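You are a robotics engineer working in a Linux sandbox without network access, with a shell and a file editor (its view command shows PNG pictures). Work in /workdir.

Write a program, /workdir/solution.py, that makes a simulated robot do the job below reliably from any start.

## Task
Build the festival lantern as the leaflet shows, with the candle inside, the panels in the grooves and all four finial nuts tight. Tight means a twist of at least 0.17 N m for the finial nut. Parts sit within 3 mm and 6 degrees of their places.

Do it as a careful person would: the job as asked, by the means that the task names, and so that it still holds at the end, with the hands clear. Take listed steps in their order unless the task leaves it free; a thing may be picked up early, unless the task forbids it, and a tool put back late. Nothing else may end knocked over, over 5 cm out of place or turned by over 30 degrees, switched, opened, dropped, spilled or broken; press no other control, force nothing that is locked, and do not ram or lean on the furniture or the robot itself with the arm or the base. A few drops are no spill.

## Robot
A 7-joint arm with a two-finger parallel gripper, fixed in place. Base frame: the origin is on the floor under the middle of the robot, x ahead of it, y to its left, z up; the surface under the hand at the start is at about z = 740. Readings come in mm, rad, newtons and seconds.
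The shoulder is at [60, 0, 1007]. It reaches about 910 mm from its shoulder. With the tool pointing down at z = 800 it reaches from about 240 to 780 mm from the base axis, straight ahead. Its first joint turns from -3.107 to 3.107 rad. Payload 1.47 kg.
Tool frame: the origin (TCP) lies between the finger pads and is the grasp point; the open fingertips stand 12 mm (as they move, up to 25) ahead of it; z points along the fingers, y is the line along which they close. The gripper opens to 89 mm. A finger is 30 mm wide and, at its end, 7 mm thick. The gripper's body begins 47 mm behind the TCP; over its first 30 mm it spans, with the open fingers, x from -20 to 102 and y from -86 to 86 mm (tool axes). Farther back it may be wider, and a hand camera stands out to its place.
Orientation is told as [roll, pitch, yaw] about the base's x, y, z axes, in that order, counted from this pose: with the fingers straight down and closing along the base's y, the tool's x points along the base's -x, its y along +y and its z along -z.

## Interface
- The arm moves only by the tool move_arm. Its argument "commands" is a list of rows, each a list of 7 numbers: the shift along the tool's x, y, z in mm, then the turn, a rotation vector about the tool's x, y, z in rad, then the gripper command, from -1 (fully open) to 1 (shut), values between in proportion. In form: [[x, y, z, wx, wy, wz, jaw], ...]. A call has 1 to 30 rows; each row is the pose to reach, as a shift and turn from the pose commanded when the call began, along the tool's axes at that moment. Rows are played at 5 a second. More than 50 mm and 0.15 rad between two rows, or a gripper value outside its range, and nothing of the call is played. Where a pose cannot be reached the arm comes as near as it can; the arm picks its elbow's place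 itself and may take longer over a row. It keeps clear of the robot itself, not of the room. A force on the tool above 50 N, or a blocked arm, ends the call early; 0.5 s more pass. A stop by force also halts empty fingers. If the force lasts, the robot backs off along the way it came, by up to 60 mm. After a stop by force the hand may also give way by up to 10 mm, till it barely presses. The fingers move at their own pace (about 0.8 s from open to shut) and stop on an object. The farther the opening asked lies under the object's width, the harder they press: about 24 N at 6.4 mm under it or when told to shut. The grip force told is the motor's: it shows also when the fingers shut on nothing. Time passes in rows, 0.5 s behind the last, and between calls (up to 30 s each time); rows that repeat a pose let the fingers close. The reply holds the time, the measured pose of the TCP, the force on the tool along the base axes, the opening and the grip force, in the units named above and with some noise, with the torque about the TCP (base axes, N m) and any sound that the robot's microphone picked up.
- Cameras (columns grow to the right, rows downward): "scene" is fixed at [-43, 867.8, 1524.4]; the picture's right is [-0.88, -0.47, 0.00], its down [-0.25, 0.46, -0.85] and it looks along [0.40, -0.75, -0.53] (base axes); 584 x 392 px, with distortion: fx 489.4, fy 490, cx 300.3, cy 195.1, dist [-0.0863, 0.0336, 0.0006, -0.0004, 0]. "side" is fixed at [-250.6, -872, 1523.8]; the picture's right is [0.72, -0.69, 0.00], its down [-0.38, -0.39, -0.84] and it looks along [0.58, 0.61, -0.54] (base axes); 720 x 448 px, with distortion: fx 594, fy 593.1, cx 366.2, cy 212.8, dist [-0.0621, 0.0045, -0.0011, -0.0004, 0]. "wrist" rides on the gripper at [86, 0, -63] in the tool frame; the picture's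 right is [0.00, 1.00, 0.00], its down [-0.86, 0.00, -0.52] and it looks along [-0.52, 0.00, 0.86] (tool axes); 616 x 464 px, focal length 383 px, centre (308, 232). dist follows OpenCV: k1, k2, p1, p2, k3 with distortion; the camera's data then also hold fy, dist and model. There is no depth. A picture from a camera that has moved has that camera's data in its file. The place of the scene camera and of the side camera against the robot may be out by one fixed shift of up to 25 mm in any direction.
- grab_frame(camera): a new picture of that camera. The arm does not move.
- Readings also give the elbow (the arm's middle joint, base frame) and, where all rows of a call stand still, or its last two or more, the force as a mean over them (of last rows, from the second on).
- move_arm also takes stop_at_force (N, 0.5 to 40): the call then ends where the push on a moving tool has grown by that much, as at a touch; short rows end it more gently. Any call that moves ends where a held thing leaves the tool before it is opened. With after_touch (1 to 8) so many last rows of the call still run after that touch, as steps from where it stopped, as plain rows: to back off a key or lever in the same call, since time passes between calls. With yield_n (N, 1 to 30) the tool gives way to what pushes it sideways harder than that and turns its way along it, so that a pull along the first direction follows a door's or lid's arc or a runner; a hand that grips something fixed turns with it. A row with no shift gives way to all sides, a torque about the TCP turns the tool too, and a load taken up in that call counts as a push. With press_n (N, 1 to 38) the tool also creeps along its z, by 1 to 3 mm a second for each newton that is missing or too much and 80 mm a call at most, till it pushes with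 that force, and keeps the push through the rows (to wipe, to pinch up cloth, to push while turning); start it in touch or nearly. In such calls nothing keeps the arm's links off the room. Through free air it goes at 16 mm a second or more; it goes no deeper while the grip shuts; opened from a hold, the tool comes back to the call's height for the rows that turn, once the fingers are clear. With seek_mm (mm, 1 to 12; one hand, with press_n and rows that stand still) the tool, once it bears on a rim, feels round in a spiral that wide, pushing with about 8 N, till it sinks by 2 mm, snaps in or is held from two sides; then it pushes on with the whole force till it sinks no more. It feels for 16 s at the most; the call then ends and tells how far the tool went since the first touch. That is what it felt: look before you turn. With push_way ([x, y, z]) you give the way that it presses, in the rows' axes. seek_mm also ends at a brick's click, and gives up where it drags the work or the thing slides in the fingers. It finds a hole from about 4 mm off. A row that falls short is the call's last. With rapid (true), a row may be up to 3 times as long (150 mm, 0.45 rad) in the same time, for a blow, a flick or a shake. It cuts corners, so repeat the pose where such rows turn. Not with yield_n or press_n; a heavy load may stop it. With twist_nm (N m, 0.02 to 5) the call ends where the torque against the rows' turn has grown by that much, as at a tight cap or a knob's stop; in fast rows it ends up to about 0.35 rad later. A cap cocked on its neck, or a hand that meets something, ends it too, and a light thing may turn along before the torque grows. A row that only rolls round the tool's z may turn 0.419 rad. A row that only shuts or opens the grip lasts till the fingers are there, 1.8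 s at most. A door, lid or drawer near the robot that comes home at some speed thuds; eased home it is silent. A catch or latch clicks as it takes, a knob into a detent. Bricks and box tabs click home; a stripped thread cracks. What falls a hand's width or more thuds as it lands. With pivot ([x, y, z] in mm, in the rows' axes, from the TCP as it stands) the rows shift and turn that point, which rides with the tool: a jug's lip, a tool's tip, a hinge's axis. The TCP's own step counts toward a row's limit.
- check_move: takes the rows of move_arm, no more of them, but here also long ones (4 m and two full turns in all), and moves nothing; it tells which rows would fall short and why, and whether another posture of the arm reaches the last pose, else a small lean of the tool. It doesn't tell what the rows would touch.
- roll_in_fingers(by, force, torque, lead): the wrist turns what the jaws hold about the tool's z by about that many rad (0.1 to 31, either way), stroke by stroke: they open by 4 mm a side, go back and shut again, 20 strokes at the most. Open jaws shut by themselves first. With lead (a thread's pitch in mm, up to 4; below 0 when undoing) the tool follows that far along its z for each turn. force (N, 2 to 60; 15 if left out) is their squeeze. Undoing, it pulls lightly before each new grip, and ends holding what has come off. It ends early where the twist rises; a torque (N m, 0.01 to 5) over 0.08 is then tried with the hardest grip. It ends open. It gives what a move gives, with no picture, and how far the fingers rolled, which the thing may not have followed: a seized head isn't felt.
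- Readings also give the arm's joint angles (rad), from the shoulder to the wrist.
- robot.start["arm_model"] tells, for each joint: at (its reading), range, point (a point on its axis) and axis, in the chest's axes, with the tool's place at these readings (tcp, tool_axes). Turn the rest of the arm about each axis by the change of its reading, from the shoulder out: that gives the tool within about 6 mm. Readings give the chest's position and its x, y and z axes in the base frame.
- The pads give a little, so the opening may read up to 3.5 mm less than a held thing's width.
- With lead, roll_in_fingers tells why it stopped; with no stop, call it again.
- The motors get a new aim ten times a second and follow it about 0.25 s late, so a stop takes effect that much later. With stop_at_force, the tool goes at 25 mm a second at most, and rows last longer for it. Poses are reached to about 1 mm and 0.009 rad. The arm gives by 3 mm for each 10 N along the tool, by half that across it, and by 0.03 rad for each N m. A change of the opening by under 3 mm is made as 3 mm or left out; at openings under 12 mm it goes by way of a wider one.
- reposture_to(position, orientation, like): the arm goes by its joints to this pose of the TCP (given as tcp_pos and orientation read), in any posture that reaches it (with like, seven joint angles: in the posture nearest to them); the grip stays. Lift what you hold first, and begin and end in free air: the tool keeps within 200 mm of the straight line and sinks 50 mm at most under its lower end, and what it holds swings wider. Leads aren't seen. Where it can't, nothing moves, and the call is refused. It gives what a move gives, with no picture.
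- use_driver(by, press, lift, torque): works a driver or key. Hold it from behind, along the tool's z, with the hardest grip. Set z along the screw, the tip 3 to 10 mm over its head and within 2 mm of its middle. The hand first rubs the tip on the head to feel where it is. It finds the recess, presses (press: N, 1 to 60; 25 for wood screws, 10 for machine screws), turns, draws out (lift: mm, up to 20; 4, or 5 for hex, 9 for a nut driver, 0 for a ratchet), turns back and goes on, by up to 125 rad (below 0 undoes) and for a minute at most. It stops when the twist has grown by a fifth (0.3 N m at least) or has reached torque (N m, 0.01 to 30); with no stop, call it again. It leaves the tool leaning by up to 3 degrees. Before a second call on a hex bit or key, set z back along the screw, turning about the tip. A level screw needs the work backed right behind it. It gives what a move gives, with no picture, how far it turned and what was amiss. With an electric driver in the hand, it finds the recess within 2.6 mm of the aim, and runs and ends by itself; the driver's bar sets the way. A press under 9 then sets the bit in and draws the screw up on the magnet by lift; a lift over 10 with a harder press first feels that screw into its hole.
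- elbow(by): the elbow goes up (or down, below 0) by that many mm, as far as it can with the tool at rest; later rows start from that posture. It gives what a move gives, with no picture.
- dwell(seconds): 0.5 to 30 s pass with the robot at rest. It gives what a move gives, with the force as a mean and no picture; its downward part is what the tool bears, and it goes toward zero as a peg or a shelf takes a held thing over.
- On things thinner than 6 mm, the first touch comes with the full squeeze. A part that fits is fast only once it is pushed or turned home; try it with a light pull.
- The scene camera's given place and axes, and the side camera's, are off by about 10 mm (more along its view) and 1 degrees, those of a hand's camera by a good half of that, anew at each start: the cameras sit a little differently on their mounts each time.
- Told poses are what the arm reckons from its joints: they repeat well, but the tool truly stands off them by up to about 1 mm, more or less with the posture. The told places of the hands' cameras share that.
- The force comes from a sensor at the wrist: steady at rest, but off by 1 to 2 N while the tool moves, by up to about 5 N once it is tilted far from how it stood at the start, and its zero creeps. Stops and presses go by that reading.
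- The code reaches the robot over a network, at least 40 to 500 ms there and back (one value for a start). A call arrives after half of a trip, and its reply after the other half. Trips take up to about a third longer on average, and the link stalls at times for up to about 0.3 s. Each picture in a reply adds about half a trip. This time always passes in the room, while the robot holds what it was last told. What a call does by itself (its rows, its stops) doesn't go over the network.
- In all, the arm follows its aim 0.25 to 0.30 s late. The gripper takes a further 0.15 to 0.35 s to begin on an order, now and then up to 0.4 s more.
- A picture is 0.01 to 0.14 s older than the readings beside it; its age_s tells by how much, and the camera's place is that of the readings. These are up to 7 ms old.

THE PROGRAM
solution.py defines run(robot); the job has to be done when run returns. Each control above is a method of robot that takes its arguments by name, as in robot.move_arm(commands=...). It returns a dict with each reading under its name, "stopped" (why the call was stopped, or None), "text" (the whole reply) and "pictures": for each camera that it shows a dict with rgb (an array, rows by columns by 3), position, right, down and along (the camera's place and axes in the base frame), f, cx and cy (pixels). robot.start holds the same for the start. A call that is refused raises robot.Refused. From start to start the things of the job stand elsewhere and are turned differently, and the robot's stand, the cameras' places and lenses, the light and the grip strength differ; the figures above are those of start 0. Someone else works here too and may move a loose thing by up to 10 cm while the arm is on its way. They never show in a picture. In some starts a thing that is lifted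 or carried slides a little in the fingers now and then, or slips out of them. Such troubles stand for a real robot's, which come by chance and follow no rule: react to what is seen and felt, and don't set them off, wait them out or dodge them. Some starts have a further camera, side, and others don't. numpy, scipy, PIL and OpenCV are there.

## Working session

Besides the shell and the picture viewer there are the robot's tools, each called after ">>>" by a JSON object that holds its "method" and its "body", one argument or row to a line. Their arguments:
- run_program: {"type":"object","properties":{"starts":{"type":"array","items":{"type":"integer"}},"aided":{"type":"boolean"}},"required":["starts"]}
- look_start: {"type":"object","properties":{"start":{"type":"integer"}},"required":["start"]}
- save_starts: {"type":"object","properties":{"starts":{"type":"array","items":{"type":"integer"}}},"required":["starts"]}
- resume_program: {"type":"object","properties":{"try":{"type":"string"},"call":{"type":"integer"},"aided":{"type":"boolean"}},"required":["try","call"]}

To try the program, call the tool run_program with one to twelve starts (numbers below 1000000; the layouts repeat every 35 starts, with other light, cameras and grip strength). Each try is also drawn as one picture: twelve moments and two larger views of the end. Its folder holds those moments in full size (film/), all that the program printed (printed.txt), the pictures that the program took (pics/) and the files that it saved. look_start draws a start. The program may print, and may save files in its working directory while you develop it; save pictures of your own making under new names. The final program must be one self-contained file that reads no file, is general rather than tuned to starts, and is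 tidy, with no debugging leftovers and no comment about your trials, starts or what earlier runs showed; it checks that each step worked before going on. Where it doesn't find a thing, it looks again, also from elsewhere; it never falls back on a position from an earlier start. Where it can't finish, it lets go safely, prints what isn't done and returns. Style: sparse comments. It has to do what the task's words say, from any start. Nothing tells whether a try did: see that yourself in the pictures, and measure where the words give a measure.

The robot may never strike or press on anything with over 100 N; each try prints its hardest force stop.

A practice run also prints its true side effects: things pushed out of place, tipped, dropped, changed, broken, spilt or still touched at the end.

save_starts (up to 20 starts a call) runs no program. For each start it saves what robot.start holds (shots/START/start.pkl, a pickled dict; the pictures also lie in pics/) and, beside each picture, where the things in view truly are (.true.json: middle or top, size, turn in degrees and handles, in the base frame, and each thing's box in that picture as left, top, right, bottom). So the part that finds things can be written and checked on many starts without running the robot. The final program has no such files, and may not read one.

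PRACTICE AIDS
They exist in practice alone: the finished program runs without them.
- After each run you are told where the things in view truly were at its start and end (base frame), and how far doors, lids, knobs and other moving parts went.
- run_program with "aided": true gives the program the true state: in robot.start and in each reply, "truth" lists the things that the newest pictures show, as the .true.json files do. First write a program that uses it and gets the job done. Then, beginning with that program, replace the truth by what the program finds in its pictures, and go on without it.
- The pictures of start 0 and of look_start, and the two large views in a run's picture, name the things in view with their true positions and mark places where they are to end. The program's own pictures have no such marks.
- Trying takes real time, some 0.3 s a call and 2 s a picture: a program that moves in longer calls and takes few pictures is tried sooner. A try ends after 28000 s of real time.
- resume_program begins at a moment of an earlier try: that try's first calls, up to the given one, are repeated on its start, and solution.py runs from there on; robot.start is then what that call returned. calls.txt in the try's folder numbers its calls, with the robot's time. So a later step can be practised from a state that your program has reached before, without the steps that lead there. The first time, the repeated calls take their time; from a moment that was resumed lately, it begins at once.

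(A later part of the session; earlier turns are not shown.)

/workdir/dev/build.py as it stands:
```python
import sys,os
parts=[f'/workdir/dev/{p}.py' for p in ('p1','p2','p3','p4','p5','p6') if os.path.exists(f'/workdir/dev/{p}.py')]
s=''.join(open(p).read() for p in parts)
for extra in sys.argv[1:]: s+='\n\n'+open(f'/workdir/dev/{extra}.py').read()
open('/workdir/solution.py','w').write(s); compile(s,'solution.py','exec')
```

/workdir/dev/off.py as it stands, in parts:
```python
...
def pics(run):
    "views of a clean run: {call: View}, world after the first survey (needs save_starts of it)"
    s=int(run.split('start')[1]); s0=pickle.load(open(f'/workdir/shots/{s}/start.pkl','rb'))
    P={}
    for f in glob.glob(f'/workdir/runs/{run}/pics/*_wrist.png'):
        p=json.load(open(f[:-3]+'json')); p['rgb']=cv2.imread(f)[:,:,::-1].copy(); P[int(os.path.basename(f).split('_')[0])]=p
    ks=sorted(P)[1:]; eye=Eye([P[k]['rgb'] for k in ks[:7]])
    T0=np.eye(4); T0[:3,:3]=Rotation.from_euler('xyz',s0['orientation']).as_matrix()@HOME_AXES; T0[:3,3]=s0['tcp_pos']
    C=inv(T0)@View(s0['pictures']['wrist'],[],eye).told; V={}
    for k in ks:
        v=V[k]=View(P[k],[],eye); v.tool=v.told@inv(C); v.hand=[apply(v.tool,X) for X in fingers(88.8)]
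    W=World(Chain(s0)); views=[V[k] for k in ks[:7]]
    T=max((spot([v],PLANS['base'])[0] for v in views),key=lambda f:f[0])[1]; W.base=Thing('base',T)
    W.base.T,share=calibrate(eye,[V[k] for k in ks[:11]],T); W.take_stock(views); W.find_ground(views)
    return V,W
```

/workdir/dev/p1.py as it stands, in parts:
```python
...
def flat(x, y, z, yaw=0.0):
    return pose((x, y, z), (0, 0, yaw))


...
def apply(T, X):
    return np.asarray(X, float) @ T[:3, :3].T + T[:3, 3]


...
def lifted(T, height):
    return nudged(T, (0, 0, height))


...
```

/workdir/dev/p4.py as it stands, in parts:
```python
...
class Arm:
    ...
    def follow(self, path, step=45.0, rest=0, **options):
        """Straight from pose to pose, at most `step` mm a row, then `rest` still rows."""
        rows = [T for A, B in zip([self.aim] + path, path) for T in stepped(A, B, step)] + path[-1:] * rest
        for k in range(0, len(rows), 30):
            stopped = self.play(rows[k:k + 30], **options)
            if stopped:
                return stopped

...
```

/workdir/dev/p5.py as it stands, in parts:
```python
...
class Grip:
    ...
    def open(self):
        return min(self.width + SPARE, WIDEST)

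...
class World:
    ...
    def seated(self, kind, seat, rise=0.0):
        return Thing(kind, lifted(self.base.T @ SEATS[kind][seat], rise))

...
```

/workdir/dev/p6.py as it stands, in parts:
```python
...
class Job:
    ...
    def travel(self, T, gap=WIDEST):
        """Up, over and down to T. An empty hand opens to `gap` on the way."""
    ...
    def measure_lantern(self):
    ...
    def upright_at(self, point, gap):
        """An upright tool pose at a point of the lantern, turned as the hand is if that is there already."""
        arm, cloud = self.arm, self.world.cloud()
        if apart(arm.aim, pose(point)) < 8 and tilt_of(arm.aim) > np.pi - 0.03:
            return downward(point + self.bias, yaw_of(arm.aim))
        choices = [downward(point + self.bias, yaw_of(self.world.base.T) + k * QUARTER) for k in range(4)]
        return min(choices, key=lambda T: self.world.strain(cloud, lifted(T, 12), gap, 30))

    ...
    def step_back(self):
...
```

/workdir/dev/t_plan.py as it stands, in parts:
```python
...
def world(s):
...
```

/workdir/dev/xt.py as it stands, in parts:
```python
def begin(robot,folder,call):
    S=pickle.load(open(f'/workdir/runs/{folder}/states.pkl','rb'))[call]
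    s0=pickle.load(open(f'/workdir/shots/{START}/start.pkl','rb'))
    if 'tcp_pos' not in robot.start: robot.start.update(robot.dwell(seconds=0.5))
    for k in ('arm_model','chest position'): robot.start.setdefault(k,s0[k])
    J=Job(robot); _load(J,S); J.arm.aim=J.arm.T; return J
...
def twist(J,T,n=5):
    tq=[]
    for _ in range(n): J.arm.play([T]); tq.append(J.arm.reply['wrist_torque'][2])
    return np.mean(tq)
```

>>> {"method": "resume_program", "body": {
  "try": "064_start1165",
  "call": 501,
  "aided": true
}}

```text
start 1165: the program ran to its end; ended at 2011 s after 314 calls; force stops 0; side effects: none; picture: runs/067_start1165/film.png
truly, at the start (base frame, mm): lantern base middle [445.0, 329.0, 810.0], turned 131.0 degrees; electric candle middle [228.0, 625.0, 774.0], turned 131.0 degrees; lantern roof middle [350.0, 503.0, 767.0], turned -56.0 degrees; grooved post middle [214.0, 410.0, 802.0], turned -28.0 degrees; grooved post middle [276.0, 377.0, 802.0], turned 62.0 degrees; grooved post middle [181.0, 349.0, 802.0], turned 152.0 degrees; grooved post middle [243.0, 315.0, 802.0], turned -118.0 degrees; lantern panel middle [528.0, 128.0, 799.0], turned -29.0 degrees; lantern panel middle [552.0, 172.0, 799.0], turned -29.0 degrees; lantern panel middle [577.0, 216.0, 799.0], turned -29.0 degrees; lantern panel middle [601.0, 259.0, 799.0], turned -29.0 degrees; finial nut middle [665.0, -75.0, 752.0], turned -137.0 degrees; finial nut middle [523.0, 4.0, 752.0], turned -56.0 degrees; finial nut middle [690.0, 335.0, 752.0], turned -120.0 degrees; finial nut middle [648.0, 66.0, 752.0], turned 130.0 degrees; post holder middle [229.0, 363.0, 755.0], turned -28.0 degrees
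truly, at the end (base frame, mm): lantern base middle [445.0, 329.0, 810.0], turned 131.0 degrees; lantern roof middle [446.0, 329.0, 889.0], turned -49.0 degrees; grooved post middle [378.0, 333.0, 812.0], turned -48.0 degrees; grooved post middle [441.0, 262.0, 812.0], turned 41.0 degrees; grooved post middle [513.0, 325.0, 812.0], turned 131.0 degrees; grooved post middle [450.0, 397.0, 812.0], turned -139.0 degrees; lantern panel middle [482.0, 361.0, 814.0], turned -48.0 degrees; lantern panel middle [410.0, 298.0, 814.0], turned -49.0 degrees; lantern panel middle [477.0, 293.0, 814.0], turned 41.0 degrees; finial nut middle [377.0, 333.0, 880.0], turned -93.0 degrees; finial nut middle [513.0, 325.0, 880.0], turned -40.0 degrees; finial nut middle [441.0, 261.0, 880.0], turned -77.0 degrees; finial nut middle [449.0, 397.0, 880.0], turned -142.0 degrees; post holder middle [228.0, 363.0, 755.0], turned -28.0 degrees; panel holder middle [562.0, 190.0, 753.0], turned -29.0 degrees
nut 2 zero 0.022 {'name': 'finial nut', 'centre': [441.0, 261.0, 880.0], 'size': [24.0, 24.0, 24.0], 'yaw': -76.0, 'tilt': 0, 'foot_top_z': [868.0, 891.0]}
24.1 28.3
0:-0.03@-76 -1:-0.15@-76 -2:-0.10@-76 -3:-0.12@-76 -4:-0.06@-76 -5:-0.05@-75 -6:-0.06@-75 -7:0.02@-75 -8:-0.09@-75 -9:-0.14@-75 -10:-0.22@-75 -11:-0.24@-75 -12:-0.29@-73 -13:-0.24@-71 -14:-0.21@-69 -15:-0.16@-67 -16:-0.10@-65 -17:-0.05@-63 -18:-0.07@-61 -19:-0.01@-59 -20:-0.03@-57 -19:0.04@-59 -18:0.07@-60 -17:0.08@-62 -16:0.10@-63 -15:0.12@-64 -14:0.14@-66 -13:0.16@-67 -12:0.16@-68 -11:0.17@-69 -10:0.23@-71 -9:0.20@-72 -8:0.32@-73 -7:0.27@-73 -6:0.19@-74 -5:0.19@-74 -4:0.20@-74 -3:0.20@-74 -2:0.14@-74 -1:0.06@-74 0:0.12@-74 1:0.09@-74 2:0.07@-74 3:-0.01@-74 4:0.09@-74 5:0.16@-74 6:0.23@-74 7:0.24@-75 8:0.33@-75 9:0.17@-75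 10:0.25@-75 11:0.23@-75 12:0.20@-76 13:0.18@-76 14:0.15@-76 15:0.14@-76 16:0.11@-76 17:0.09@-76 18:0.06@-76 19:-0.01@-76 20:0.11@-76 21:0.18@-76 22:0.23@-76 23:0.27@-76 24:0.32@-76 25:0.27@-77 26:0.25@-77 27:0.22@-77 28:0.18@-77 29:0.18@-77
[-76.0, -76.0, -76.0, -76.0, -76.0, -75.0, -75.0, -75.0, -75.0, -75.0, -75.0, -75.0, -73.0, -71.0, -70.0, -68.0, -65.0, -63.0, -61.0, -59.0, -57.0, -59.0, -60.0, -62.0, -63.0]
nut 1 zero 0.032 {'name': 'finial nut', 'centre': [377.0, 333.0, 880.0], 'size': [24.0, 24.0, 24.0], 'yaw': -90.0, 'tilt': 0, 'foot_top_z': [868.0, 891.0]}
23.5 27.8
0:0.07@-90 -1:-0.09@-90 -2:-0.16@-90 -3:-0.24@-89 -4:-0.24@-88 -5:-0.20@-86 -6:-0.16@-84 -7:0.02@-82 -8:0.05@-80 -9:-0.05@-78 -10:-0.01@-76 -11:-0.02@-73 -12:-0.00@-71 -13:-0.01@-69 -14:-0.02@-67 -15:-0.02@-65 -16:-0.02@-64 -17:-0.02@-62 -18:-0.02@-59 -19:-0.02@-57 -20:-0.01@-55 -19:0.02@-57 -18:0.01@-59 -17:0.03@-61 -16:0.01@-63 -15:0.01@-65 -14:0.03@-67 -13:0.02@-69 -12:0.01@-71 -11:0.01@-73 -10:0.03@-75 -9:0.05@-77 -8:0.09@-79 -7:0.03@-81 -6:0.15@-82 -5:0.13@-84 -4:0.14@-85 -3:0.21@-86 -2:0.26@-87 -1:0.28@-89 0:0.23@-90 1:0.33@-91 2:0.23@-91 3:0.04@-91 4:0.20@-92 5:0.19@-92 6:0.19@-92 7:0.15@-92 8:0.12@-92 9:0.11@-92 10:0.08@-92 11:0.03@-92 12:-0.01@-92 13:0.08@-92 14:0.17@-92 15:0.21@-92 16:0.15@-92 17:0.25@-93 18:0.25@-93 19:0.23@-93 20:0.22@-93 21:0.20@-93 22:0.18@-93 23:0.16@-93 24:0.13@-93 25:0.11@-94 26:0.07@-94 27:0.03@-94 28:0.03@-93 29:0.11@-94
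[-90.0, -90.0, -90.0, -89.0, -88.0, -86.0, -84.0, -82.0, -80.0, -78.0, -76.0, -73.0, -71.0, -69.0, -67.0, -65.0, -64.0, -62.0, -59.0, -57.0, -55.0, -57.0, -59.0, -61.0, -63.0]
```

```bash
cd /workdir
cat > dev/x18.py <<'E'
def run(robot):
    J=begin(robot,'064_start1165',501); A=J.arm; J.measure_lantern()
    for seat in (0,3):
        nut=J.world.seated('nut',seat); home=J.upright_at(apply(nut.T,(0,0,28.5)),39)
        def mine(tr): return min((q for q in tr if q['name']=='finial nut'),key=lambda q:np.linalg.norm(np.array(q['centre'])-nut.middle))
        J.travel(home,39); zero=twist(J,home,6); print('nut',seat,'zero %.3f'%zero,mine(robot.grab_frame(camera='wrist')['truth'])['yaw'])
        A.open(0); out=[]
        for k in range(0,-24,-1):
            t=twist(J,home@flat(0,0,0,0.035*k),1)-zero; out.append(f"{t:.2f}@{mine(A.reply['truth'])['yaw']:.0f}")
        print(' '.join(out)); A.open(39); A.follow([lifted(home,30)],step=10)
    J.step_back()
E
python3 dev/build.py dbg xt x18
```

```text
(no output)
```

>>> {"method": "resume_program", "body": {
  "try": "064_start1165",
  "call": 501,
  "aided": true
}}

```text
start 1165: the program ran to its end; ended at 1843 s after 82 calls; force stops 0; side effects: none; picture: runs/068_start1165/film.png
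truly, at the start (base frame, mm): lantern base middle [445.0, 329.0, 810.0], turned 131.0 degrees; electric candle middle [228.0, 625.0, 774.0], turned 131.0 degrees; lantern roof middle [350.0, 503.0, 767.0], turned -56.0 degrees; grooved post middle [214.0, 410.0, 802.0], turned -28.0 degrees; grooved post middle [276.0, 377.0, 802.0], turned 62.0 degrees; grooved post middle [181.0, 349.0, 802.0], turned 152.0 degrees; grooved post middle [243.0, 315.0, 802.0], turned -118.0 degrees; lantern panel middle [528.0, 128.0, 799.0], turned -29.0 degrees; lantern panel middle [552.0, 172.0, 799.0], turned -29.0 degrees; lantern panel middle [577.0, 216.0, 799.0], turned -29.0 degrees; lantern panel middle [601.0, 259.0, 799.0], turned -29.0 degrees; finial nut middle [665.0, -75.0, 752.0], turned -137.0 degrees; finial nut middle [523.0, 4.0, 752.0], turned -56.0 degrees; finial nut middle [690.0, 335.0, 752.0], turned -120.0 degrees; finial nut middle [648.0, 66.0, 752.0], turned 130.0 degrees; post holder middle [229.0, 363.0, 755.0], turned -28.0 degrees
truly, at the end (base frame, mm): lantern base middle [445.0, 329.0, 810.0], turned 132.0 degrees; lantern roof middle [446.0, 329.0, 889.0], turned -48.0 degrees; grooved post middle [378.0, 333.0, 812.0], turned -48.0 degrees; grooved post middle [441.0, 262.0, 812.0], turned 41.0 degrees; grooved post middle [513.0, 325.0, 812.0], turned 132.0 degrees; grooved post middle [450.0, 397.0, 812.0], turned -139.0 degrees; lantern panel middle [482.0, 361.0, 814.0], turned -48.0 degrees; lantern panel middle [410.0, 297.0, 814.0], turned -48.0 degrees; lantern panel middle [477.0, 293.0, 814.0], turned 41.0 degrees; finial nut middle [377.0, 333.0, 880.0], turned -90.0 degrees; finial nut middle [513.0, 325.0, 880.0],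 turned -20.0 degrees; finial nut middle [441.0, 261.0, 880.0], turned -76.0 degrees; finial nut middle [449.0, 397.0, 880.0], turned -110.0 degrees; panel holder middle [562.0, 190.0, 753.0], turned -29.0 degrees; leaflet middle [741.0, 515.0, 873.0], turned -43.0 degrees; post holder middle [228.0, 363.0, 755.0], turned -28.0 degrees
nut 0 zero 0.020 -142.0
0.11@-142 -0.08@-142 -0.08@-142 -0.06@-142 -0.04@-142 -0.12@-142 -0.15@-142 -0.24@-142 -0.31@-142 -0.17@-140 -0.24@-138 -0.17@-136 -0.06@-133 -0.12@-131 -0.03@-129 -0.01@-127 -0.03@-125 -0.02@-123 -0.03@-121 -0.02@-119 -0.02@-117 -0.02@-115 -0.01@-113 -0.03@-110
nut 3 zero 0.025 -40.0
-0.09@-40 -0.17@-40 -0.23@-39 -0.18@-39 -0.20@-39 -0.14@-39 -0.15@-39 -0.08@-39 -0.06@-39 -0.07@-39 -0.03@-39 -0.08@-39 -0.12@-39 -0.20@-38 -0.28@-38 -0.28@-37 -0.23@-35 -0.23@-33 -0.20@-31 -0.15@-29 -0.06@-27 -0.02@-25 -0.08@-23 -0.07@-20
```

```bash
cd /workdir && cp dev/old/clean_C.py solution.py && cmp solution.py runs/064_start1110/solution.py && echo "same as the ten tries"; python3 - <<'E'
import cv2,numpy as np
ims=[]
for s in range(1110,1210,11):
    im=cv2.imread(f'/workdir/runs/064_start{s}/film.png')[400:600,960:1280]; im=cv2.resize(im,None,fx=1.2,fy=1.2,interpolation=cv2.INTER_CUBIC); cv2.putText(im,str(s),(290,230),0,.7,(0,255,0),2); ims.append(im)
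cv2.imwrite('/tmp/ends.png',np.vstack([np.hstack(ims[:5]),np.hstack(ims[5:])]))
E
cat runs/064_start*/printed.txt; grep -n "#" solution.py | grep -v -- "-----" | cut -c1-140; ls runs/064_start1198/pics | grep png | sed 's/_wrist.png//' | tr '\n' ' '
```

```text
same as the ten tries
Setback: the post has left the fingers
Setback: the panel has left the fingers
Setback: the nut has left the fingers
Setback: the post has left the fingers
Setback: the panel has left the fingers
Setback: the nut has left the fingers
Setback: the nut has moved
Setback: the panel has moved
364:# A shape is a list of convex bodies with their material; a body without one only hides others.
365:# Each part's origin is the middle of its underside.
407:# What each thing looks like from above, and the turn after which it repeats. A layer is a material,
408:# its height, its outlines and, unless that is all around them, the outlines that are free of it.
602:# Points of each part that show a material from whatever side it is seen.
845:    point: float    # height at which the pads take the part
847:    grips: int      # ways round it that the fingers can close
848:    repeats: int    # turns in which it fits its seat
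849:    entry: float    # how far it slides down into that seat
851:    probe: float    # the opening at which the fingertips bear on its top
852:    rests: tuple    # the tilts at which it can be set down; None is about as it lies
864:# Further points at which the pads may take a fallen part.
1036:    # finding things
1207:    # ways for the hand
1330:        # Fingers on a panel's edges have to stay above the rods.
1339:                    # The far side first, then the near one: a fallen panel goes in best at the flanks.
1385:            # Let go at a slant, a panel falls flat.
1455:# Offsets at which a seat is tried, with x across the line along which the fingers close.
1459:SLIDE = 25.0    # allowance for a part that has slid down in the fingers
1473:    # moving and looking
1581:    # handling
1598:            # Eased, the fingers don't snap shut on the dome of a nut that slips.
1732:        # In a shallow seat a part that has slid stops as high as one on the rim, so the rim is felt first.
1818:        # The pads may slip short of the firm twist; the nut must then at least bear the lesser one.
1826:    # the whole
000_scene.png 000_side.png 000 005 008 012 016 019 023 027 031 035 038 042 046 050 055 065 080 083 088 097 108 111 116 125 135 139 143 151 162 165 169 177 187 191 195 205 215 218 223 232 242 245 249 253 256 260 263 266 269 272 275 279 282 285 289 292 296 306 315 319 323 331 341 344 347 350 355 362 375 378 382 391 424 427 431 439 443 446 490 494 500 508 542 546 551 561 
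```

View /tmp/ends.png

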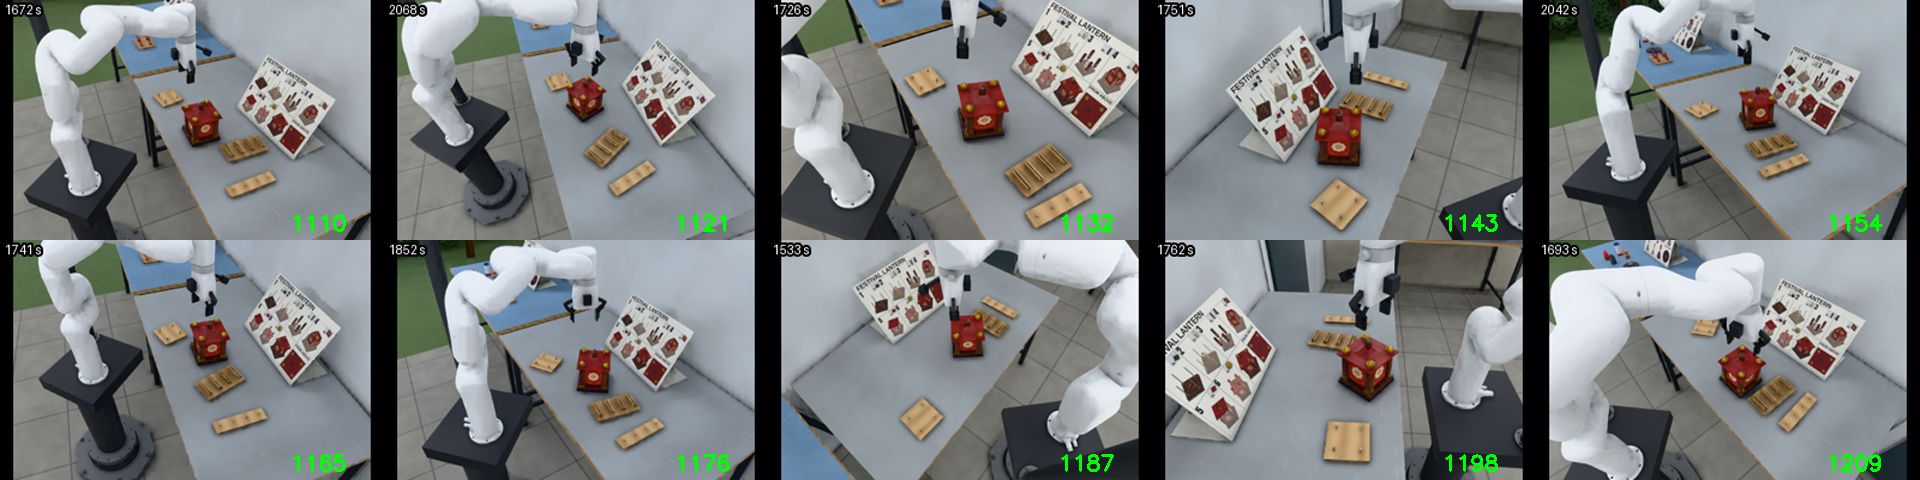

